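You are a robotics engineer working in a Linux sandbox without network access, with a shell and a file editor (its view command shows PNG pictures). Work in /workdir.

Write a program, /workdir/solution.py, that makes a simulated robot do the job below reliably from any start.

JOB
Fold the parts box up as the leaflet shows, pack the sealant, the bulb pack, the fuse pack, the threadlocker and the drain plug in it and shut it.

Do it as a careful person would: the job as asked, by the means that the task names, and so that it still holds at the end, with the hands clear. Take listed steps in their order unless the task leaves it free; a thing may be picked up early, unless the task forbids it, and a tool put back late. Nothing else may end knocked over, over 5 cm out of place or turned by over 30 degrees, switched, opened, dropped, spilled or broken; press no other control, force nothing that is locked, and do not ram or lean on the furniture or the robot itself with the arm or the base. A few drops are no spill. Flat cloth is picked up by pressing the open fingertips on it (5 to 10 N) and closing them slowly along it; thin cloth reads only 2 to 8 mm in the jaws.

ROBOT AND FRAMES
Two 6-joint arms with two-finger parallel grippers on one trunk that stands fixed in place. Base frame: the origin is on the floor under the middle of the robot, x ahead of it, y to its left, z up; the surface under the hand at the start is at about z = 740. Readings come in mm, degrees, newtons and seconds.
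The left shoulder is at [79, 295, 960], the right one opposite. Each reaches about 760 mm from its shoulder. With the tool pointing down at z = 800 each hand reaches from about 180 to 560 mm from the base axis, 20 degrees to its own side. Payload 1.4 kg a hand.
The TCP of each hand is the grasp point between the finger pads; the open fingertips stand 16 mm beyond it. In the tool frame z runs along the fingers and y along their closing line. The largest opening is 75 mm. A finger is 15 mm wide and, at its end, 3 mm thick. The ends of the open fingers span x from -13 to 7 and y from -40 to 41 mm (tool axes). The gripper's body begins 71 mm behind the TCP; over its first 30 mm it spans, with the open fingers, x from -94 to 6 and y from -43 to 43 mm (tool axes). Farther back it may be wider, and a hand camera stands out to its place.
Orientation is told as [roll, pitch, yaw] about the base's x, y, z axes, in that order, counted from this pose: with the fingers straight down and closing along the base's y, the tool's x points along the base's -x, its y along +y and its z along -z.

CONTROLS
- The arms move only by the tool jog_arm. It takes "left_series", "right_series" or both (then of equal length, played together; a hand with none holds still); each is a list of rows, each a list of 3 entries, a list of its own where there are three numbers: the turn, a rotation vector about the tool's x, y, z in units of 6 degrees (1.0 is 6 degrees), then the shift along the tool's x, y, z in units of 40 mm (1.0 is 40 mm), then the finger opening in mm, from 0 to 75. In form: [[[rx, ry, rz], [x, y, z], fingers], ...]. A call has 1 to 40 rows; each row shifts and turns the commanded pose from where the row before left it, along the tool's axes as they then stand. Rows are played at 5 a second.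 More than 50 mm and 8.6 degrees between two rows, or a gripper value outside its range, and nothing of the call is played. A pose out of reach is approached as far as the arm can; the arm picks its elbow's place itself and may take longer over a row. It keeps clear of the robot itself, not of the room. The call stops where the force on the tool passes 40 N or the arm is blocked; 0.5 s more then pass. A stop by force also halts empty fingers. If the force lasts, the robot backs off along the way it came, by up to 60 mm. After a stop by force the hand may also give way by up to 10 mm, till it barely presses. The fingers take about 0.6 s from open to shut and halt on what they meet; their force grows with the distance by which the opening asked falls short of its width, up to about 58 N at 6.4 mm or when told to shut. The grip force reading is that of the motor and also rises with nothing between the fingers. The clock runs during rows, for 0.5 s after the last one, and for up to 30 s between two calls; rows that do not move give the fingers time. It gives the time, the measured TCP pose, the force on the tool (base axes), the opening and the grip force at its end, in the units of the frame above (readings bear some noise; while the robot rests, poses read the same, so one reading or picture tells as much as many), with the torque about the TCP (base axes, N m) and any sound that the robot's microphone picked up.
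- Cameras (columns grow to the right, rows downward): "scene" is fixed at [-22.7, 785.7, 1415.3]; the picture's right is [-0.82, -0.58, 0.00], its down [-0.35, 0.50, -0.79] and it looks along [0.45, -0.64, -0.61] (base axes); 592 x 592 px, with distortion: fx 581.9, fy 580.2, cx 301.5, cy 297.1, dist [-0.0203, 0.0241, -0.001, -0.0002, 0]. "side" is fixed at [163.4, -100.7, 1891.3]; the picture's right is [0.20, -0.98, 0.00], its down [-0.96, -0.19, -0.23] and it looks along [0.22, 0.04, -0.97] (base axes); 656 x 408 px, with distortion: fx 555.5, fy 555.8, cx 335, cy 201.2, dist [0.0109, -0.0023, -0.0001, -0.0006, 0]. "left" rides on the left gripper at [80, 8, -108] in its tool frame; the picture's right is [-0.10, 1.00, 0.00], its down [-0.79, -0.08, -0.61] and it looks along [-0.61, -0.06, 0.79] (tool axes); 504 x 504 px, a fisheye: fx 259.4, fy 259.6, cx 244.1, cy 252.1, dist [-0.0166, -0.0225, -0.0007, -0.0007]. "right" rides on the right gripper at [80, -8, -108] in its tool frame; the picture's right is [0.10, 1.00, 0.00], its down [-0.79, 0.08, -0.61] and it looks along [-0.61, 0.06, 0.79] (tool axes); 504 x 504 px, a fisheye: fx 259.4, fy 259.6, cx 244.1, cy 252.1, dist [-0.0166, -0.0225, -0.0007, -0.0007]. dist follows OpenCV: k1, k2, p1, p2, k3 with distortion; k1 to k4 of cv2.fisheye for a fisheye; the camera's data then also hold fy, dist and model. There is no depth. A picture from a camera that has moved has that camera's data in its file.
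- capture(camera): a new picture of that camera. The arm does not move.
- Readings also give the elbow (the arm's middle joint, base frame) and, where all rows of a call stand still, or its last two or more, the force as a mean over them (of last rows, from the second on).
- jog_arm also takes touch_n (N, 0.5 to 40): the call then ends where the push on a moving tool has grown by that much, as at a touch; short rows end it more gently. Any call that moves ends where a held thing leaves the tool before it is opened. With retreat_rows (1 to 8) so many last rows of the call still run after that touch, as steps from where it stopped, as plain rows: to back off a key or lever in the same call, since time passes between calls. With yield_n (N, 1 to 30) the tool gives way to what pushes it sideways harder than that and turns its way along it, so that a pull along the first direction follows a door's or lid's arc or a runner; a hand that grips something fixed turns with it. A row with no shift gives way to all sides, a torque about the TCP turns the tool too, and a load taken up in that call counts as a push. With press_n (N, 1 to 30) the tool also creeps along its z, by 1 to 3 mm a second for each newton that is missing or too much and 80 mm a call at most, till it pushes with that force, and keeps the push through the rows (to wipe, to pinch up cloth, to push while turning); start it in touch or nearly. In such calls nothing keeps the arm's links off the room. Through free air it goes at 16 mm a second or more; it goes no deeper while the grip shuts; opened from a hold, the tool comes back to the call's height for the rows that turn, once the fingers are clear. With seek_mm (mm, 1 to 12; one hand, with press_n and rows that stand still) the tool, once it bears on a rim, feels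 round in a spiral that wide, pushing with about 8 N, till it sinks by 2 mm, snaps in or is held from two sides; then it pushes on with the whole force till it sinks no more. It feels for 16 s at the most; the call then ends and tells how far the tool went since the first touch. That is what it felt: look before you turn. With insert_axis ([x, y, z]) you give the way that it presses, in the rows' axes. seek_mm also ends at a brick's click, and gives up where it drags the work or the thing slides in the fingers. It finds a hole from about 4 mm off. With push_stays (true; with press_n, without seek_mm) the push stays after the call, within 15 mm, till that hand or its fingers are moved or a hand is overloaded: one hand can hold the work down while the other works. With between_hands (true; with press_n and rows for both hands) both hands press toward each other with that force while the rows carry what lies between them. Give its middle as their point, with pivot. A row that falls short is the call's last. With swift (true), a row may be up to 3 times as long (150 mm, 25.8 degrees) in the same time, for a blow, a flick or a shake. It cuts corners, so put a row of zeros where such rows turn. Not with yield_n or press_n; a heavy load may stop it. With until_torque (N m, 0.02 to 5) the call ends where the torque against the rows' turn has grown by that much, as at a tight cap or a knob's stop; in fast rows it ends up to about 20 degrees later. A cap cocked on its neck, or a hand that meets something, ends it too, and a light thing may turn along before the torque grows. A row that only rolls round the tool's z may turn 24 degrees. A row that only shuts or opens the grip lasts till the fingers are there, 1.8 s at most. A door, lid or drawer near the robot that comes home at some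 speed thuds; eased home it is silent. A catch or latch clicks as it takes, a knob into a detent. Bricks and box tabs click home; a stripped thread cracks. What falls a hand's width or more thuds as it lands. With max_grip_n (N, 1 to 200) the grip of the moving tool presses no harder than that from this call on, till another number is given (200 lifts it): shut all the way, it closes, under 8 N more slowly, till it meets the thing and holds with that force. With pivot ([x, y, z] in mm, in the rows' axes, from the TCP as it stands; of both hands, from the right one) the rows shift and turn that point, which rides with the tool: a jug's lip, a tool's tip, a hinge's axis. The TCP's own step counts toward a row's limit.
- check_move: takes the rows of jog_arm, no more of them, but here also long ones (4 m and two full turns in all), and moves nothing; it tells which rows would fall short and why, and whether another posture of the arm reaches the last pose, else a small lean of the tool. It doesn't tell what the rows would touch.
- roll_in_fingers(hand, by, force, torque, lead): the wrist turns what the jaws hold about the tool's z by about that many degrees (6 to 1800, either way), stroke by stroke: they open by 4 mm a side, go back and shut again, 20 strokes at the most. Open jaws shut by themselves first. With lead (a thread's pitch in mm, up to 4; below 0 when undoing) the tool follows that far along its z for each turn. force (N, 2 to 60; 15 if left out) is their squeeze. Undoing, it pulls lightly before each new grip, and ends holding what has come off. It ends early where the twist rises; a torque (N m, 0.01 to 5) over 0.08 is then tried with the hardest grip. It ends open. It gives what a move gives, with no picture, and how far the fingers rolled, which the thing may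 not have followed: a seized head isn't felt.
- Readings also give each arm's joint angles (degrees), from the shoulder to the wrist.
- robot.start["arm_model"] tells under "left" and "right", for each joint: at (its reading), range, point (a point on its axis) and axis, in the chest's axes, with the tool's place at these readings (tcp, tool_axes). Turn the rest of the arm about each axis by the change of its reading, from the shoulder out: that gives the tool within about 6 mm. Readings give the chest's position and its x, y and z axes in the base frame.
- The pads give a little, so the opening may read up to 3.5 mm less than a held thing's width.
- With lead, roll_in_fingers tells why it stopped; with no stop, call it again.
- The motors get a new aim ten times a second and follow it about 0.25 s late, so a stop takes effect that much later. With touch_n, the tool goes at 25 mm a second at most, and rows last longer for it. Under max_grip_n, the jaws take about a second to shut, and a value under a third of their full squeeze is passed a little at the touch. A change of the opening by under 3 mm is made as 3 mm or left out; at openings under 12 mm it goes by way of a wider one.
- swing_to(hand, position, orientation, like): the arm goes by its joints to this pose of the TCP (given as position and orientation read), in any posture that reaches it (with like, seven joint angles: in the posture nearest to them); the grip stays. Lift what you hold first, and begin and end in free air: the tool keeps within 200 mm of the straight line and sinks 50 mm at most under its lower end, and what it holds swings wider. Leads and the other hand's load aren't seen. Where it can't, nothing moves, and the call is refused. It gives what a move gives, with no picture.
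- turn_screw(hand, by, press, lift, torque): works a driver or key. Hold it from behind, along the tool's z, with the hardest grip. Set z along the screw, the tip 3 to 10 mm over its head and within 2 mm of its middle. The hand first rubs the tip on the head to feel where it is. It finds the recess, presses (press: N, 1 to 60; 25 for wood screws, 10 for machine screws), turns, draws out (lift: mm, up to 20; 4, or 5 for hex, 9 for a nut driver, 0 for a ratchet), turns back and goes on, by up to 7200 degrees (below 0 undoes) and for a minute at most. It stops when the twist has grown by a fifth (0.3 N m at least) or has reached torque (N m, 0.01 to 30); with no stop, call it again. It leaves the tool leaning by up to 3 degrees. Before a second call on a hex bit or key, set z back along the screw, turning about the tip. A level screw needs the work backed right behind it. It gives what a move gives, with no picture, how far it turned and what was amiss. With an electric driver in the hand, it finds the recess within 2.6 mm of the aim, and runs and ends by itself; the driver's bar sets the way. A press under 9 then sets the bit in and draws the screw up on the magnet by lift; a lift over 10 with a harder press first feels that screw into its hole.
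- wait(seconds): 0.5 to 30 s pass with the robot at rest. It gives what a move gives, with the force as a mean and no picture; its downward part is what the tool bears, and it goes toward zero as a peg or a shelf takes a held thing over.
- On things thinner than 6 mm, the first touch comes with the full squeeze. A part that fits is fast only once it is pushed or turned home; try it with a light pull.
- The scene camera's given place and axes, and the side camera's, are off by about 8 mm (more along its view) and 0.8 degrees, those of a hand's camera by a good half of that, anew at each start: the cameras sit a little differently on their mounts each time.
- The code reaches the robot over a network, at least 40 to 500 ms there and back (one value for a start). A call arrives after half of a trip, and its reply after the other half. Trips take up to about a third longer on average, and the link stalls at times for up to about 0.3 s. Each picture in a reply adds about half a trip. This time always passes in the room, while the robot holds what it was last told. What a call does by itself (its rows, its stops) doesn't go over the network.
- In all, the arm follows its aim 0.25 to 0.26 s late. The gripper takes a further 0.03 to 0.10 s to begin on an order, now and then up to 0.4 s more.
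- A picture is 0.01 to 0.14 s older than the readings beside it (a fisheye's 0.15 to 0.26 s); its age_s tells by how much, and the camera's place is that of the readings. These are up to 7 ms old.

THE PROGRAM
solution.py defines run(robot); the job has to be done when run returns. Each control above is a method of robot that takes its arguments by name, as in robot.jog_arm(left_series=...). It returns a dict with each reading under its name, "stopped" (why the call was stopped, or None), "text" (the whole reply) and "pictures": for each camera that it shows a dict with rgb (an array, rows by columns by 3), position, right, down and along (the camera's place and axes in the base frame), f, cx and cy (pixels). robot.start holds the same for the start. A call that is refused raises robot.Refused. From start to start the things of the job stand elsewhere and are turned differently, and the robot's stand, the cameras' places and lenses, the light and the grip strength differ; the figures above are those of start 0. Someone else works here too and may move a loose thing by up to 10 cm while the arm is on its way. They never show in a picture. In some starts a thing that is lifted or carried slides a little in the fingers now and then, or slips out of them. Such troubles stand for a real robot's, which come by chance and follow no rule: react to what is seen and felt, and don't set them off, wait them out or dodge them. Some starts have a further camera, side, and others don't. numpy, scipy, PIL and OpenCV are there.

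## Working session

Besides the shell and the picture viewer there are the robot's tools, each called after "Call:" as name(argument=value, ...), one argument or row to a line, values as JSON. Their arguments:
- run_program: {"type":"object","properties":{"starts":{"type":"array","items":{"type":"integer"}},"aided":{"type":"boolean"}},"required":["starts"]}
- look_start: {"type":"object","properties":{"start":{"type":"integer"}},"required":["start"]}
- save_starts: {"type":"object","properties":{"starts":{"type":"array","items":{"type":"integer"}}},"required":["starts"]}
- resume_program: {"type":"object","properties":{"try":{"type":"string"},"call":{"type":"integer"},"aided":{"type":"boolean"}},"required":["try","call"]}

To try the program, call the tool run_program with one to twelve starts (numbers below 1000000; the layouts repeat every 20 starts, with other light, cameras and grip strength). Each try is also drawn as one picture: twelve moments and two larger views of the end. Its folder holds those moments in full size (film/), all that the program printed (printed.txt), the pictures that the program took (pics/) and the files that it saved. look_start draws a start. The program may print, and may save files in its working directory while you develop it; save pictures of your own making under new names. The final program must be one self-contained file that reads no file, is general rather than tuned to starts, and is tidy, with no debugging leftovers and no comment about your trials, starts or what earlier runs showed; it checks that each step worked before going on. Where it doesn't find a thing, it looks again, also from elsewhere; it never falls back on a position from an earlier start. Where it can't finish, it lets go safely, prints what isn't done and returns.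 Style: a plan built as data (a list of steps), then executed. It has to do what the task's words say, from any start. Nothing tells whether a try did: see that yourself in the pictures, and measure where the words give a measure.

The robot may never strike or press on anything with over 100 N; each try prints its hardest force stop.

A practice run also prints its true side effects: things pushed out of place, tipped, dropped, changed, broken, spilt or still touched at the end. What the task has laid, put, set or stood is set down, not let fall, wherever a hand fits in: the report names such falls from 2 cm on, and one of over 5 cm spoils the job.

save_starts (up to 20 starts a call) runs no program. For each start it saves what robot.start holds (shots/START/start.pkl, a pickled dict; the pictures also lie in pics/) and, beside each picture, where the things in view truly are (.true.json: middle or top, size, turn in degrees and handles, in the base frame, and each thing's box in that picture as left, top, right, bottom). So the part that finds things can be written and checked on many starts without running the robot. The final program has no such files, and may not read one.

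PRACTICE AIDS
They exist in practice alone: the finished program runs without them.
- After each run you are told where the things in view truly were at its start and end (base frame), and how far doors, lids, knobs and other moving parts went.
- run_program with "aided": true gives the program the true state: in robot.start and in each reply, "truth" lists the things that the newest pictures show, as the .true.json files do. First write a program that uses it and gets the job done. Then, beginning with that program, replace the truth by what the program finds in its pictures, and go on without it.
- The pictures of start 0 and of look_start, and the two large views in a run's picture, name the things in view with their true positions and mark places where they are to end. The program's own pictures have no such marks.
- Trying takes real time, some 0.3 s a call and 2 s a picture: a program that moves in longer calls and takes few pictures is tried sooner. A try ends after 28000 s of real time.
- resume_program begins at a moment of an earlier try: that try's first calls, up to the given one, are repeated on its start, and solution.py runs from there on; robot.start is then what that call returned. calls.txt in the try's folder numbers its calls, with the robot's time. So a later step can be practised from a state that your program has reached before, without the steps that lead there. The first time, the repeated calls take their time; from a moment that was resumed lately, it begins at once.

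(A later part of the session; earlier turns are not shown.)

```bash
cd /workdir; cat >> dev/ex2.py <<'E'
def wall_top(job,x=-5,pitch=30,deep=1,facing=135,grip=200):
    self=job.folder;arm=self.front;P=lambda t:peek(job,t,('scene','left'))
    def held(wall, facing, opening=0, drawn=0, force=(0,0,0)):
        crease = apply(panel_frames(FLAT | {"front wall": wall})["front wall"], (x, -134.4, CARD/2))
        return self.way(about(crease, X, 90 - facing) @ hand_pose(crease + (drawn - deep) * Z, 0, pitch, 0, HEEL), opening, force,HEEL)
    rest=self.box.angles['front wall'];first=rest+self.box.angles['inner wall']
    self.bench.approach(arm,lambda:held(rest,first,24,80))
    self.bench.move(arm,held(rest,first,24,15),step=15)
    self.hands.track(arm,[held(rest,first,24)],within=1.5,times=2);P('in')
    self.bench.move(arm,held(rest,first),still=4,max_grip_n=grip);P('grip')
    for s in (.5,1):
        self.bench.move(arm,*(held(rest+(90-rest)*u,first+(facing-first)*u) for u in np.linspace(s-.5,s,5)[1:]),rotation=7.5,still=2);P(s)
    self.bench.move(arm,held(70,100),held(52,75),rotation=7.5,step=10)
    self.bench.move(arm,held(52,75,24),held(52,75,24,80),step=15,max_grip_n=200,still=2);P('out')
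    self.bench.measure(arm,{"front wall": (0, 80), "inner wall": (0, 60)})
E
cat > solution.py <<'E'
import sys; sys.path.insert(0,'/workdir/dev')
from ex2 import *
def plan(job):
    F=job.folder;a=F.front;mv=lambda *w,**k:job.bench.move(a,*w,**k);P=lambda t:peek(job,t,('scene','left'))
    wall_top(job)
    prongs=rolled(job);P('245')
    mv(prongs((0, -55, 20), 0, 36, (-1, -3)), prongs((0, -52, 12), -3, 38, (0, -3)),prongs((0, -51, 5), -5, 40, (0, -5)), step=4, still=1);P('down')
    mv(squeezing(F,-5, 26, 3), still=4, max_grip_n=25);P(25)
    mv(squeezing(F,-5, 16, 2), still=4, max_grip_n=200);P(200)
    mv(squeezing(F,-3, 10, 4, 9), still=1, max_grip_n=12);P(12)
    for roll in (-10, -15, -20):
        mv(squeezing(F,roll, 10 - 0.6 * (roll + 5), 7, 9), rotation=3, still=1);P(roll)
    mv(squeezing(F,-20,19,0,12),squeezing(F,-5,10,0,12));P('back')
    mv(squeezing(F,0,10,0,12,30),still=2,max_grip_n=200);P('open')
def run(robot): dev_run(robot,resume=('067_start3',249),plan=plan,finish=False);print('\n'.join(NOTES))
E
```

```text
(no output)
```

Call:
resume_program(
  try="067_start3",
  call=249,
  aided=true,
)

```text
start 3: the program ran to its end; ended at 763 s after 67 calls; force stops 0; side effects: kit box lid is still touched; picture: runs/070_start3/film.png
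truly, at the start (base frame, mm): parts box middle [343.0, -167.0, 741.0], turned 3.0 degrees; sealant middle [563.0, -510.0, 751.0], turned 130.0 degrees; parts box inside top [343.0, -165.0, 743.0], turned 3.0 degrees; bulb pack middle [400.0, -453.0, 751.0], turned -69.0 degrees; fuse pack middle [684.0, -387.0, 749.0], turned 164.0 degrees; threadlocker middle [479.0, 202.0, 750.0], turned 177.0 degrees; drain plug middle [560.0, 269.0, 751.0], turned 148.0 degrees; parts box front wall middle [348.0, -275.0, 741.0], turned to -0.0 degrees (shut 90.0, open 0.0); parts box wall top middle [349.0, -305.0, 741.0], turned to -0.0 degrees (shut 90.0, open 0.0); parts box left front ear middle [220.0, -280.0, 741.0], turned to -0.0 degrees (shut 90.0, open 0.0); parts box inner wall middle [350.0, -334.0, 741.0], turned to -0.0 degrees (shut 90.0, open 0.0); parts box left side middle [215.0, -172.0, 741.0], turned to 0.0 degrees (shut 90.0, open 0.0); parts box right front ear middle [476.0, -269.0, 741.0], turned to -0.0 degrees (shut 90.0, open 0.0); parts box right side middle [471.0, -161.0, 741.0], turned to 0.0 degrees (shut 90.0, open 0.0); parts box lid flap middle [330.0, 143.0, 741.0], turned to 0.0 degrees (shut 90.0, open 0.0); parts box back wall middle [338.0, -59.0, 741.0], turned to -0.0 degrees (shut 90.0, open 0.0)
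truly, at the end (base frame, mm): parts box middle [377.0, -31.0, 742.0], turned -1.0 degrees; sealant middle [563.0, -510.0, 751.0], turned 130.0 degrees; parts box inside top [377.0, -29.0, 743.0], turned -1.0 degrees; bulb pack middle [400.0, -453.0, 751.0], turned -69.0 degrees; fuse pack middle [684.0, -387.0, 749.0], turned 164.0 degrees; threadlocker middle [435.0, 425.0, 750.0], turned 180.0 degrees; drain plug middle [555.0, 411.0, 751.0], turned 118.0 degrees; parts box front wall middle [376.0, -113.0, 768.0], turned to 89.6 degrees (shut 90.0, open 0.0); parts box inner wall middle [376.0, -105.0, 770.0], turned to 100.4 degrees (shut 90.0, open 0.0); parts box wall top middle [376.0, -109.0, 795.0], turned to 78.6 degrees (shut 90.0, open 0.0); parts box lid middle [380.0, 181.0, 741.0], turned to 0.0 degrees (shut 90.0, open 0.0); parts box left front ear middle [304.0, -108.0, 768.0], turned to 89.6 degrees (shut 90.0, open 0.0); parts box lid flap middle [381.0, 278.0, 749.0], turned to 19.5 degrees (shut 90.0, open 0.0); parts box right front ear middle [448.0, -110.0, 768.0], turned to 89.6 degrees (shut 90.0, open 0.0); parts box left lid wing middle [263.0, 185.0, 748.0], turned to 18.2 degrees (shut 90.0, open 0.0); parts box right lid wing middle [496.0, 182.0, 748.0], turned to 18.3 degrees (shut 90.0, open 0.0)
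truly, parts that move: parts box front wall turns from 90 (shut) to 0 (open) degrees: -0 at the start, -0 to 90.5 on the way, 89.6 at the end; parts box wall top turns from 90 (shut) to 0 (open) degrees: -0 at the start, -0 to 98 on the way, 78.6 at the end; parts box left front ear turns from 90 (shut) to 0 (open) degrees: -0 at the start, -0 to 90.1 on the way, 89.6 at the end; parts box inner wall turns from 90 (shut) to 0 (open) degrees: -0 at the start, -0 to 111.7 on the way, 100.4 at the end; parts box left side turns from 90 (shut) to 0 (open) degrees: 0 at the start, 0 to 90.2 on the way, 90.2 at the end; parts box right front ear turns from 90 (shut) to 0 (open) degrees: -0 at the start, -0 to 90.1 on the way, 89.6 at the end; parts box right side turns from 90 (shut) to 0 (open) degrees: 0 at the start, 0 to 0 on the way, 0 at the end; parts box lid flap turns from 90 (shut) to 0 (open) degrees: 0 at the start, 0 to 19.6 on the way, 19.5 at the end
fails [] left None t 762
in {'WT': 1, 'IW': 25, 'FW': 51} [-103.7   46.6] [-128.    40.6] w 25.1 F [1, -1, 0]
grip {'WT': 14, 'IW': 8, 'FW': 55} [-111.3   46. ] [-113.8   45.4] w 2.6 F [1, -1, 8]
0.5 {'WT': 12, 'IW': 7, 'FW': 85} [-85.5  55.6] [-87.8  56.1] w 2.4 F [-2, -2, 1]
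1 {'WT': 38, 'IW': 7, 'FW': 90} [-79.7  57.2] [-81.4  58.9] w 2.4 F [-1, -5, 2]
out {'IW': 14, 'WT': 17, 'FW': 51} [-123.3  124.3] [-146.6  117.9] w 24.2 F [-1, 1, -3]
  #270 NO 129/0.72 FW52(51) IW18(31)~15
  #272 ok 228/0.85 e [-1, 3] FW46(51) IW42(31)
  #274 ok 139/0.95 e [-2, 2] IW42(31)
245 {'WT': 98, 'IW': 58, 'FW': 90} [-61.9  28.2] [-83.   28.3] w 21.1 F [-2, -3, 10]
down {'IW': 49, 'FW': 89, 'WT': 96} [-46.9   2.6] [-86.5   5. ] w 39.6 F [-2, -1, 6]
25 {'IW': 86, 'FW': 90, 'WT': 79} [-57.4   5.1] [-83.5   7. ] w 26.2 F [0, -2, 1]
200 {'FW': 90, 'IW': 112, 'WT': 68} [-74.4   7.1] [-83.2   7.8] w 8.8 F [4, 0, 3]
12 {'FW': 90, 'IW': 110, 'WT': 70} [-75.4   4.6] [-84.6   5. ] w 9.2 F [3, 3, 1]
-10 {'FW': 90, 'IW': 104, 'WT': 76} [-74.4   4.1] [-87.1   6. ] w 12.8 F [-2, -4, 5]
-15 {'FW': 90, 'IW': 104, 'WT': 76} [-74.1   7.7] [-88.8  10.9] w 15.0 F [-4, -7, 8]
-20 {'FW': 90, 'IW': 104, 'WT': 76} [-74.1   6.8] [-92.7  12.5] w 19.4 F [-3, -5, 9]
back {'FW': 90, 'IW': 102, 'WT': 79} [-74.6   7.9] [-84.7   8.7] w 10.1 F [1, -2, -1]
open {'FW': 90, 'IW': 100, 'WT': 79} [-64.7   8.1] [-94.4   8.1] w 29.7 F [4, 2, -1]
```

```bash
cd /workdir && wc -l src/*.py && cat src/p6*.py
```

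```text
  211 src/p1_geometry.py
  104 src/p2_box.py
  426 src/p3_vision.py
   51 src/p45_calib.py
  175 src/p4_motion.py
  226 src/p5_bench.py
  373 src/p6_fold.py
  213 src/p7_pack.py
  182 src/p8_plan.py
 1961 total
# ---------------------------------------------------------------- folding

HEEL = vec(7, 0, 16)                                    # what touches first when the hand leans to its camera's side
SPOTS = {"front": [("inner wall", -165), ("front wall", -110), ("floor", -20)], "back": [("flap", 308), ("lid", 240)]}


class Folder:
    """The hand movements that fold the box. Poses are told in the box's frame."""

    def __init__(self, bench):
        self.bench, self.box, self.hands = bench, bench.box, bench.hands
        names = ("left", "right") if self.box.mirrored else ("right", "left")
        self.front, self.back = (bench.arms[name] for name in names)
        self.arms = {"front": self.front, "back": self.back}
        self.stations = self.choose_stations()
        self.station = self.stations["far"]

    def way(self, pose, opening=None, force=(0, 0, 0), at=fingertip()):
        flip = vec(1, -1, 1) if self.box.mirrored else 1
        return Way(self.box.tool_pose(pose), opening, self.box.pose[:3, :3] @ np.asarray(force, float), at * flip)

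    def raise_hand(self, arm, height=70):
        """Takes off any force, then lifts the fingertips straight up to that height."""
        rise = TABLE + height - apply(arm.aim, fingertip())[2]
        self.bench.move(arm, Way(arm.aim), Way(shifted(arm.aim, Z * max(0, rise))), step=20)

    # ---- bringing the blank to where both hands can work at it

    def choose_stations(self):
        """Where the box is to lie for work on its far and its near side. They differ only where the stand is close."""
        def station(x):
            return (MIRROR if self.box.mirrored else np.eye(4)) @ frame(None, (x, -38, TABLE))

        outline, usual = np.c_[RIM_POINT, np.zeros(len(RIM_POINT))], np.clip(self.bench.table_edge + 104, 378, 390)
        far = next((x for x in np.arange(usual, 330, -2) if self.bench.gap_to_fixtures(carried(outline, station(x))) > 17), 330)
        return {"far": station(far), "near": station(min(usual, far + 28))}

    def astray(self):
        """How far the floor's rim or the lid's lies off its place at the station; sideways it counts half."""
        ends = [(0, -80, 0), (0, 200, 0)]
        return (abs(apply(self.box.pose, ends) - apply(self.station, ends)) * (1, 0.5, 0)).max()

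    def at_station(self):
        return self.astray() < (8 if norm(self.stations["far"] - self.stations["near"]) else 15)

    def pressing(self, arm, spot, z, force=0, opening=24):
        x, y, pitch, turned = spot
        yaw = (90 - turned) * (1 if arm is self.front else -1)
        return self.way(hand_pose((x, y, z), yaw, pitch, at=HEEL), opening, (0, 0, -force), HEEL)

    def spot_to_slide(self, role):
        """Where a hand can press on flat card and reach all the way to the station."""
        arm, frames = self.arms[role], panel_frames(self.box.angles)

        def ease(spot):
            low, high = (self.pressing(arm, spot, z).pose for z in (2, 70))
            poses = [move @ pose for move in (np.eye(4), self.station @ inverse(self.box.pose)) for pose in (low, high)]
            body = arm.balls_at(arm.reach(shifted(low, 12 * Z))[0], 60)[:HAND_BALL_COUNT]
            return min(8, self.box.gap(body) - 3, *(self.bench.leeway(arm, pose, 60) for pose in poses))

        return max(((x, y, pitch, turned) for name, y in SPOTS[role] if apply(frames[name], (0, y, 0))[2] < 4
                    for x in (0, -45, 45) for pitch in (15, 30, 45) for turned in (0, 25, 50, 75, -25)), key=ease)

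    def slide_to_station(self, press=13):
        """Both hands press on the card and slide it over the table. The soft arms catch up as the press eases."""
        spots = {arm: self.spot_to_slide(role) for role, arm in self.arms.items()}
        for arm, spot in spots.items():
            self.bench.travel(arm, self.pressing(arm, spot, 70, opening=60))
        for heights, step in (([(10, 0)], 20), ([(2, 0), (2, press)], 4)):
            self.hands.move({arm: [self.pressing(arm, spot, *height, None) for height in heights]
                             for arm, spot in spots.items()}, step=step)
        shift, yaw = (self.station - self.box.pose)[:3, 3], heading(self.station @ inverse(self.box.pose))
        shares, paths = np.linspace(0, 1, int(max(norm(shift) / 7, abs(yaw) / 1.5)) + 2), {}
        for arm in spots:
            poses = [shifted(about(self.box.pose[:3, 3], Z, yaw * share) @ arm.aim, shift * share) for share in shares]
            force = press * (0.35 * unit((poses[1] - poses[0])[:3, 3]) - Z)
            easing = [Way(poses[-1], None, force * share, HEEL) for share in np.linspace(0.9, 0.2, 8)]
            paths[arm] = [Way(pose, None, force, HEEL) for pose in poses] + easing
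        before = [apply(arm.pose, HEEL) * (1, 1, 0) for arm in spots]
        self.hands.move(paths, step=20, still=1)
        after = [apply(arm.pose, HEEL) * (1, 1, 0) for arm in spots]
        yaw = math.degrees(math.asin(np.cross(unit(before[1] - before[0]), unit(after[1] - after[0]))[2]))
        self.box.pose = shifted(about(before[0], Z, yaw) @ self.box.pose, after[0] - before[0])
        for arm in spots:
            arm.aim = shifted(arm.pose, 3 * Z)
        self.hands.move({arm: [Way(arm.aim), Way(shifted(arm.aim, 68 * Z))] for arm in spots}, step=20)
        self.bench.measure(self.front, {})

    # ---- holding the box for the other hand

    def press_card(self, arm, x, y, pitch=40):
        """Presses the card on the table with the fingertips."""
        def at_height(z, force=0):
            return self.pressing(arm, (x, y, pitch, 0), z, force)

        self.bench.approach(arm, lambda: at_height(75))
        self.bench.move(arm, at_height(12), step=20)
        self.bench.move(arm, at_height(2), at_height(2, 22), step=4)

    def gripping_front(self, z, opening, force=0):
        return self.way(hand_pose((30, -78, z), 0, 10), opening, (0, 0, -force))

    def grip_front(self, arm):
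        """Grips the front wall, so that the box can neither slide nor tip."""
        self.bench.approach(arm, lambda: self.gripping_front(90, 32))
        self.bench.move(arm, self.gripping_front(28, 32), step=12)
        self.bench.move(arm, self.gripping_front(28, 0), still=4, max_grip_n=35)
        self.bench.move(arm, self.gripping_front(28, 0, 10))

    def ungrip_front(self, arm):
        self.bench.move(arm, self.gripping_front(28, 0), self.gripping_front(28, 32), max_grip_n=200)
        self.bench.move(arm, self.gripping_front(90, 32), step=15)

    def on_front(self, y, z, force=0):
        at = fingertip(1, 14)
        return self.way(hand_pose((40, y, z), 0, 0, 55, at), 14, (0, 0, -force), at)

    def press_front(self, arm):
        """Presses on the front wall's top, with the hand leaning out of the lid's way."""
        self.bench.approach(arm, lambda: self.on_front(-95, 95))
        self.bench.move(arm, self.on_front(-78, 63), step=12)
        self.bench.move(arm, self.on_front(-77.5, 55), self.on_front(-77.5, 55, 18), step=4)

    def free_front(self, arm):
        self.bench.move(arm, self.on_front(-77, 56), self.on_front(-85, 62), self.on_front(-135, 66), step=10)

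    # ---- single panels

    def break_crease(self, arm, name, along, yaw, pitch=0, angle=45, press=27, inward=0.14):
        """Lifts a flat panel: one fingertip presses behind the crease, the other takes its edge, and the hand rolls."""
        panel = PANELS[name]
        out, axis = panel.outward, fold_axis(name)
        behind = 16 if name == "inner wall" else 9      # the wall top is too narrow to press on
        span = panel.length + behind
        inner = -np.sign(rz(yaw)[:, 1] @ out)
        point = panel.hinge + abs(axis) * along - behind * out + Z * (CARD / 2 - 1)

        def rolled(by, opening, height=0, force=0, command=None):
            at = fingertip(inner, opening) + vec(6 * (pitch > 0), 0, 0)
            pose = about(point, axis, by - 3.5) @ hand_pose(point, yaw, pitch, at=at)
            return self.way(shifted(pose, Z * height), opening if command is None else command, -force * (Z + inward * out), at)

        wide, tight = min(75, span + 7), span - 3
        self.bench.approach(arm, lambda: rolled(6, wide, 35))
        self.bench.move(arm, rolled(6, wide, 9), step=20)
        self.bench.move(arm, rolled(4, wide), rolled(0, wide, force=press), step=4)
        self.bench.move(arm, rolled(0, tight, force=press, command=0), still=4, max_grip_n=17)
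        self.bench.move(arm, *(rolled(by, tight, force=press, command=0) for by in np.arange(3, angle + 1, 3)), step=12)
        self.bench.move(arm, rolled(angle, tight, force=press, command=wide), rolled(angle, wide), rolled(angle - 10, wide, 50),
                        step=15, still=2, max_grip_n=200)

    def fold_over(self, arm, name, along, yaw, pitch, peak, press, dwell, roll=0, opening=56):
        """Takes a raised panel by its edge, folds it over as far as `peak` and keeps it pressed there."""
        panel, start = PANELS[name], min(88, self.box.angles[name])
        out, axis, length, radius = panel.outward, fold_axis(name), panel.length, 35
        hinge = panel.hinge + abs(axis) * along
        at = fingertip(np.sign(rz(yaw)[:, 1] @ out), opening) + 6 * X

        def tip(u, z, push=0, toward=90):
            c, s = cos_sin(toward)
            return self.way(hand_pose(hinge + u * out + z * Z, yaw, pitch, roll, at), opening, push * (c * Z - s * out), at)

        def behind(angle, push=0, gap=1.4):
            (c, s), lever = cos_sin(angle), np.interp(angle, (120, 150), (radius, max(radius, length - 14)))
            return tip(lever * c + gap * s, lever * s - gap * c, push, min(160, 1.25 * angle - 22.5))

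        def felt():
            spot = apply(inverse(self.box.pose) @ arm.pose, tip(0, 0).at) - hinge
            return math.degrees(math.atan2(spot[2], spot @ out)) % 360

        def resistance(angle):
            return 5 * min(1, (angle - start + 5) / 55)

        def at_edge(angle):
            c, s = cos_sin(angle)
            below = np.interp(angle, (start, 90), (depth, length - radius))
            return tip(length * c - 9 * max(0, 1 - angle / 70), length * s - below, 0.8 * resistance(angle))

        edge = length * vec(*cos_sin(start))
        depth = min(edge[1] - 4, length - radius)
        self.bench.approach(arm, lambda: tip(edge[0] + 10, edge[1] + 35))
        self.bench.move(arm, tip(edge[0] + 10, edge[1] - depth), step=15)
        self.bench.move(arm, *map(at_edge, np.arange(start, 90, 8)), behind(90, resistance(90)))
        ways = [behind(angle, resistance(angle)) for angle in (104, 120, 136) if angle <= peak]
        trim = self.hands.track(arm, ways, within=4, step=5)
        if peak > 136:
            self.bench.move(arm, *(behind(136 + (peak - 136) * share, 5 + (press - 5) * share)._replace(trim=trim * (1 - share))
                                   for share in (0.3, 0.6, 1)), step=4, still=2)
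            for more in (4, 8):
                if felt() < peak - 1:
                    self.bench.move(arm, behind(peak, press + more), still=2)
        self.hands.robot.wait(seconds=dwell)
        self.bench.move(arm, *(behind(angle, gap=4) for angle in np.arange(peak - 10, 85, -12)),
                        tip(16, radius), tip(16, length + 25), step=14, still=2)

    def fold_ear(self, arm, side, end, peak, dwell, pitch=0):
        """Grips an ear of a standing side and turns it in about its crease, as far as `peak`."""
        s, e = {"far": 1, "near": -1}[side], {"back": 1, "front": -1}[end]
        wall = side + " side"
        hinge = vec(101.5 * s, 78.2 * e, 35)
        grip = hand_pose(hinge + Y * e * (39 + 5 * s), -90 * s * e, pitch)
        rest = first = self.box.angles[f"{side} {end} ear"]

        def turned(angle, opening, height=0, lean=88):
            pose = about(hinge, Z, s * e * angle) @ grip
            pose = about(apply(pose, fingertip()), Z, s * e * max(0, first - angle)) @ pose
            return self.way(shifted(about(PANELS[wall].hinge, fold_axis(wall), lean - 90) @ pose, Z * height), opening)

        while first < rest + 70 and min(self.bench.leeway(arm, turned(angle, 0).pose, 50) for angle in (rest, first)) < -2:
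            first += 3
        wide, lean = min(75, 30 + first - rest), self.box.angles[wall]
        self.bench.approach(arm, lambda: turned(rest, wide, 55, lean))
        self.bench.move(arm, turned(rest, wide, 0, lean), step=15)
        self.bench.move(arm, *(turned(rest + (first - rest) * share, wide * (1 - share) + 13 * share)
                               for share in (0.25, 0.5, 0.75, 1)))
        self.bench.move(arm, turned(first, 0), still=4, max_grip_n=25)
        self.bench.move(arm, *(turned(angle, 0) for angle in np.linspace(first, peak, 20)[1:]),
                        step=10, rotation=8, still=5 * dwell)
        self.bench.move(arm, *(turned(angle, 0) for angle in np.linspace(peak, 86, 9)[1:]), turned(86, 0, lean=95),
                        step=10, rotation=8.2)
        self.bench.move(arm, turned(86, 26, lean=95), still=1, max_grip_n=200)
        self.bench.move(arm, turned(86, 26, 55, 95), step=20, still=2)

    # ---- the double front wall

    @staticmethod
    def on_inner_wall(wall, curl, along):
        """A point on the inner wall's outer face, `along` from its crease."""
        return apply(panel_frames(FLAT | {"front wall": wall, "inner wall": curl})["inner wall"], (0, -141.3 - along, 0))

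    def raise_front(self, arm, x=-5, pitch=30):
        """Scoops under the inner wall's edge, grips it, curls it over and raises the front wall with it."""
        def scoop(point, force=(0, 0, 0)):
            at = fingertip(-1, 32) + 6 * X
            return self.way(about(point, X, 45) @ hand_pose(point + x * X, 0, pitch, 0, at), 32, force, at)

        def held(wall, curl, opening=0, drawn=0, force=(0, 0, 0)):
            point = self.on_inner_wall(wall, curl, 22 + drawn) + x * X
            pose = hand_pose(point, 0, pitch, 0, fingertip(-1, CARD) + 6 * X)
            return self.way(about(point, X, 90 - wall - curl) @ pose, opening, force)

        self.bench.approach(arm, lambda: scoop(vec(0, -206, 40)))
        edge = self.on_inner_wall(self.box.angles["front wall"], self.box.angles["inner wall"], 50.9)
        self.bench.move(arm, scoop(vec(0, -206, 14)), step=15)
        self.bench.move(arm, scoop(vec(0, -206, 6)), scoop(vec(0, edge[1] + 12, 6)),
                        scoop(self.on_inner_wall(8, 37, 22), (0, 2, 2)), held(8, 37, 13), step=5)
        self.bench.move(arm, held(8, 37), still=4, max_grip_n=40)
        path = [held(8 + 82 * share, 37 + 3 * share, force=(0, 2 + 2 * share, -2.5)) for share in np.linspace(0, 1, 16)[1:]]
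        self.bench.move(arm, *path, step=10, rotation=7.5, still=1)
        self.hands.track(arm, path[-1:], within=4, still=10)
        self.bench.move(arm, held(70, 34), held(52, 26), step=10, rotation=7.5)
        self.bench.move(arm, held(52, 26, 22), held(52, 26, 22, 55), step=15, max_grip_n=200, still=2)

    def roll_front(self, arm, along=32):
        """One fingertip turns the inner wall down over the ears; then both fingers squeeze it home."""
        def prongs(point, roll, opening, force=(0, 0)):
            at = fingertip(1, opening)
            return self.way(hand_pose(point, 0, 0, roll, at), opening, (0, *force), at)

        def pushing(facing):
            wall = np.interp(facing, (first, max(160, first + 50)), (rest, 91))
            roll, inward, down = (np.interp(facing, (140, 160, 180, 215, 245), values) for values in (
                (45, 42, 28, 5, 0), (3, 5, 5, 4, 2), (1, 2, 3, 4, 3)))
            point = self.on_inner_wall(wall, facing - wall, along + np.interp(facing, (200, 245), (0, 6)))
            outside = -83.5 - 48 * cos_sin(wall)[0] - 20 * (facing < 135)
            return prongs(point, roll, min(75, (point[1] - outside) / cos_sin(roll)[0]), (inward, -down))

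        rest = self.box.angles["front wall"]
        first = rest + self.box.angles["inner wall"]
        touch = self.on_inner_wall(rest, first - rest, along)
        self.bench.approach(arm, lambda: prongs(touch + vec(0, -45, 25), 45, 50))
        self.bench.move(arm, prongs(touch + vec(0, -14, 2), 45, 50), step=15)
        self.hands.track(arm, map(pushing, np.arange(245, first + 5, -17)[::-1]), step=6, times=2, within=4)
        self.bench.move(arm, prongs((0, -55, 20), 0, 36, (-1, -3)), prongs((0, -52, 12), -3, 38, (0, -3)),
                        prongs((0, -51, 5), -5, 40, (0, -5)), step=4, still=1)
        self.hook_tabs(arm)

    def hook_tabs(self, arm):
        """Squeezes the inner wall upright at its foot, then rolls the hand, which shears the tabs down into their slots."""
        def squeezing(roll, opening, down, height=7, command=0):
            at = fingertip(-1, opening)
            pose = about(vec(0, -83, 53), X, min(0, roll + 5)) @ hand_pose((0, -83, height), 0, 0, max(roll, -5), at)
            return self.way(pose, command, (0, 0, -down), at)

        self.bench.move(arm, squeezing(-5, 26, 3), still=4, max_grip_n=25)
        self.bench.move(arm, squeezing(-5, 16, 2), still=4, max_grip_n=200)
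        self.bench.move(arm, squeezing(-3, 10, 4, 9), still=1, max_grip_n=12)
        for roll in (-10, -15, -20):
            self.bench.move(arm, squeezing(roll, 10 - 0.6 * (roll + 5), 7, 9), rotation=3, still=1)
        self.bench.move(arm, squeezing(-20, 25, 0, 11, 34), squeezing(0, 15, 0, 14, 50), max_grip_n=200)
        self.bench.move(arm, squeezing(0, 15, 0, 85, 50), step=20, still=2)

    def press_tabs(self, arm, press=24):
        """Presses on the wall's top until the tabs click home."""
        def on_top(z, force=0):
            return self.way(hand_pose((0, -78, z), 90), 20, (0, 0, -force))

        self.bench.approach(arm, lambda: on_top(85))
        self.bench.move(arm, on_top(60), step=10)
        self.bench.move(arm, on_top(55), on_top(55, press), step=4, still=2)
        self.bench.move(arm, on_top(55), on_top(85), step=12, still=2)

    # ---- the lid

    @staticmethod
    def on_lid(name, along, depth, wall, lid, flap=0, x=0):
        """A point of the lid or the flap at these angles: `along` from its crease and `depth` from its outer face."""
        angles = FLAT | {"back wall": wall, "lid": lid, "flap": flap}
        return apply(panel_frames(angles)[name], (x, PANELS[name].hinge[1] + along, depth))

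    def lift_lid(self, arm, wall=55, pitch=35):
        """Grips the flap and lifts the lid and the back wall with it."""
        rest = self.box.angles["flap"]

        def held(angle, flap, opening=0, drawn=0):
            point = self.on_lid("flap", 24 + drawn, CARD / 2, angle, 0, flap)
            return self.way(about(point, X, angle + flap - 90) @ hand_pose(point, 0, pitch), opening)

        self.bench.approach(arm, lambda: held(0, rest, 30, 50))
        self.bench.move(arm, held(0, rest, 30), step=12)
        self.bench.move(arm, held(0, rest), still=4, max_grip_n=25)
        self.bench.move(arm, *(held(angle, min(rest, 138 - angle)) for angle in np.linspace(0, wall, 12)[1:]), step=14, still=10)
        self.bench.move(arm, *(held(angle, min(rest, 138 - angle)) for angle in np.linspace(wall, 18, 5)[1:]), step=20)
        self.bench.move(arm, held(18, rest, 36), held(18, rest, 36, 55), step=15, max_grip_n=200, still=2)

    def pushing_lid(self, wall, lid, along=132, gap=0, force=0, pitch=10, x=0):
        point = self.on_lid("lid", along, -gap, wall, lid, x=x)
        roll = np.interp(wall + lid, (90, 170), (-52, -40))
        c, s = cos_sin(wall + lid)
        return self.way(about(point, X, roll) @ hand_pose(point, 0, pitch), 14, force * vec(0, -s, c))

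    def raise_back(self, arm):
        """Reaches under the lifted lid, pushes the back wall upright, bends the lid a little and eases off again."""
        self.bench.travel(arm, self.pushing_lid(14, 0, 205))
        self.bench.move(arm, self.pushing_lid(5, 0, 185), self.pushing_lid(5, 0), step=12)
        self.bench.move(arm, *(self.pushing_lid(wall, 0, 132, 4, 1.5) for wall in np.linspace(10, 90, 12)), step=14)
        self.bench.move(arm, *(self.pushing_lid(91, lid, 132, 3, 1.5) for lid in np.linspace(0, 25, 5)[1:]), step=14, still=10)
        self.bench.move(arm, self.pushing_lid(90, 10, 132, 5), *(self.pushing_lid(wall, 10, 132, 15) for wall in (80, 65, 50, 38)),
                        step=15, still=2)

    def on_top_of_lid(self, lid, reach, roll, opening, force=0, gap=0, wall=88):
        """One fingertip on the lid, `reach` from its front edge."""
        at = fingertip(1, opening)
        point = self.on_lid("lid", PANELS["lid"].length - reach, -gap, wall, lid, x=-15)
        return self.way(hand_pose(point, 0, 18, roll, at), opening, (0, 0, -force), at)

    def on_corner(self, lid, flap, reach, force=(0, 0), low=27, wall=88):
        """One fingertip on the lid, `reach` from its front edge, and the other on the flap."""
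        upper = self.on_lid("lid", PANELS["lid"].length - reach, 0, wall, lid)
        line = upper - self.on_lid("flap", low, 0, wall, lid, flap)
        way = self.on_top_of_lid(lid, reach, math.degrees(math.atan2(line[2], line[1])), norm(line), wall=wall)
        return way._replace(force=self.box.pose[:3, :3] @ (0, *force))

    def shut_lid(self, arm):
        """Pushes the lid over, bends the flap in with the other finger and tucks it behind the front wall."""
        start, bent = self.box.angles["back wall"], min(40, self.box.angles["lid"])
        self.bench.approach(arm, lambda: self.pushing_lid(start - 3, bent, 132, 22))
        self.bench.move(arm, *(self.pushing_lid(wall, bent, 122, 4, 1, 14, -10) for wall in np.linspace(start, 90, 6)), step=14)
        self.bench.move(arm, *(self.pushing_lid(90, lid, 122, 3, 1, 18, -15) for lid in np.linspace(bent, 44, 6)[1:]), step=14)
        trim = self.hands.track(arm, [self.on_top_of_lid(50, 34, -44, 60), self.on_top_of_lid(50, 38, -22, 60),
                                      self.on_corner(50, 68, 40, low=30)], within=3, step=6)
        tuck = [self.on_corner(*place, (5, -1)) for place in ((56, 106, 46), (64, 106, 54), (71, 106, 64), (78, 103, 70))]
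        trim = self.hands.track(arm, [self.on_corner(52, 88, 42, (3, -1), 29), *tuck], within=3, trim=trim, step=5)
        self.hands.track(arm, [self.on_top_of_lid(79, 70, -18, 75, 2)], within=3, trim=trim, step=5, rotation=4)
        self.bench.move(arm, self.on_top_of_lid(85, 70, -18, 75, 6), self.on_top_of_lid(92, 70, -18, 75, 12), step=5, still=5)
        self.bench.move(arm, self.on_top_of_lid(92, 70, -18, 75), self.on_top_of_lid(92, 70, -18, 75, gap=90), step=10, still=2)

    def stand_clear(self, arm):
        """Leaves the box to itself for a while."""
        self.bench.look_down_on_box(arm)
        self.hands.robot.wait(seconds=8)
```

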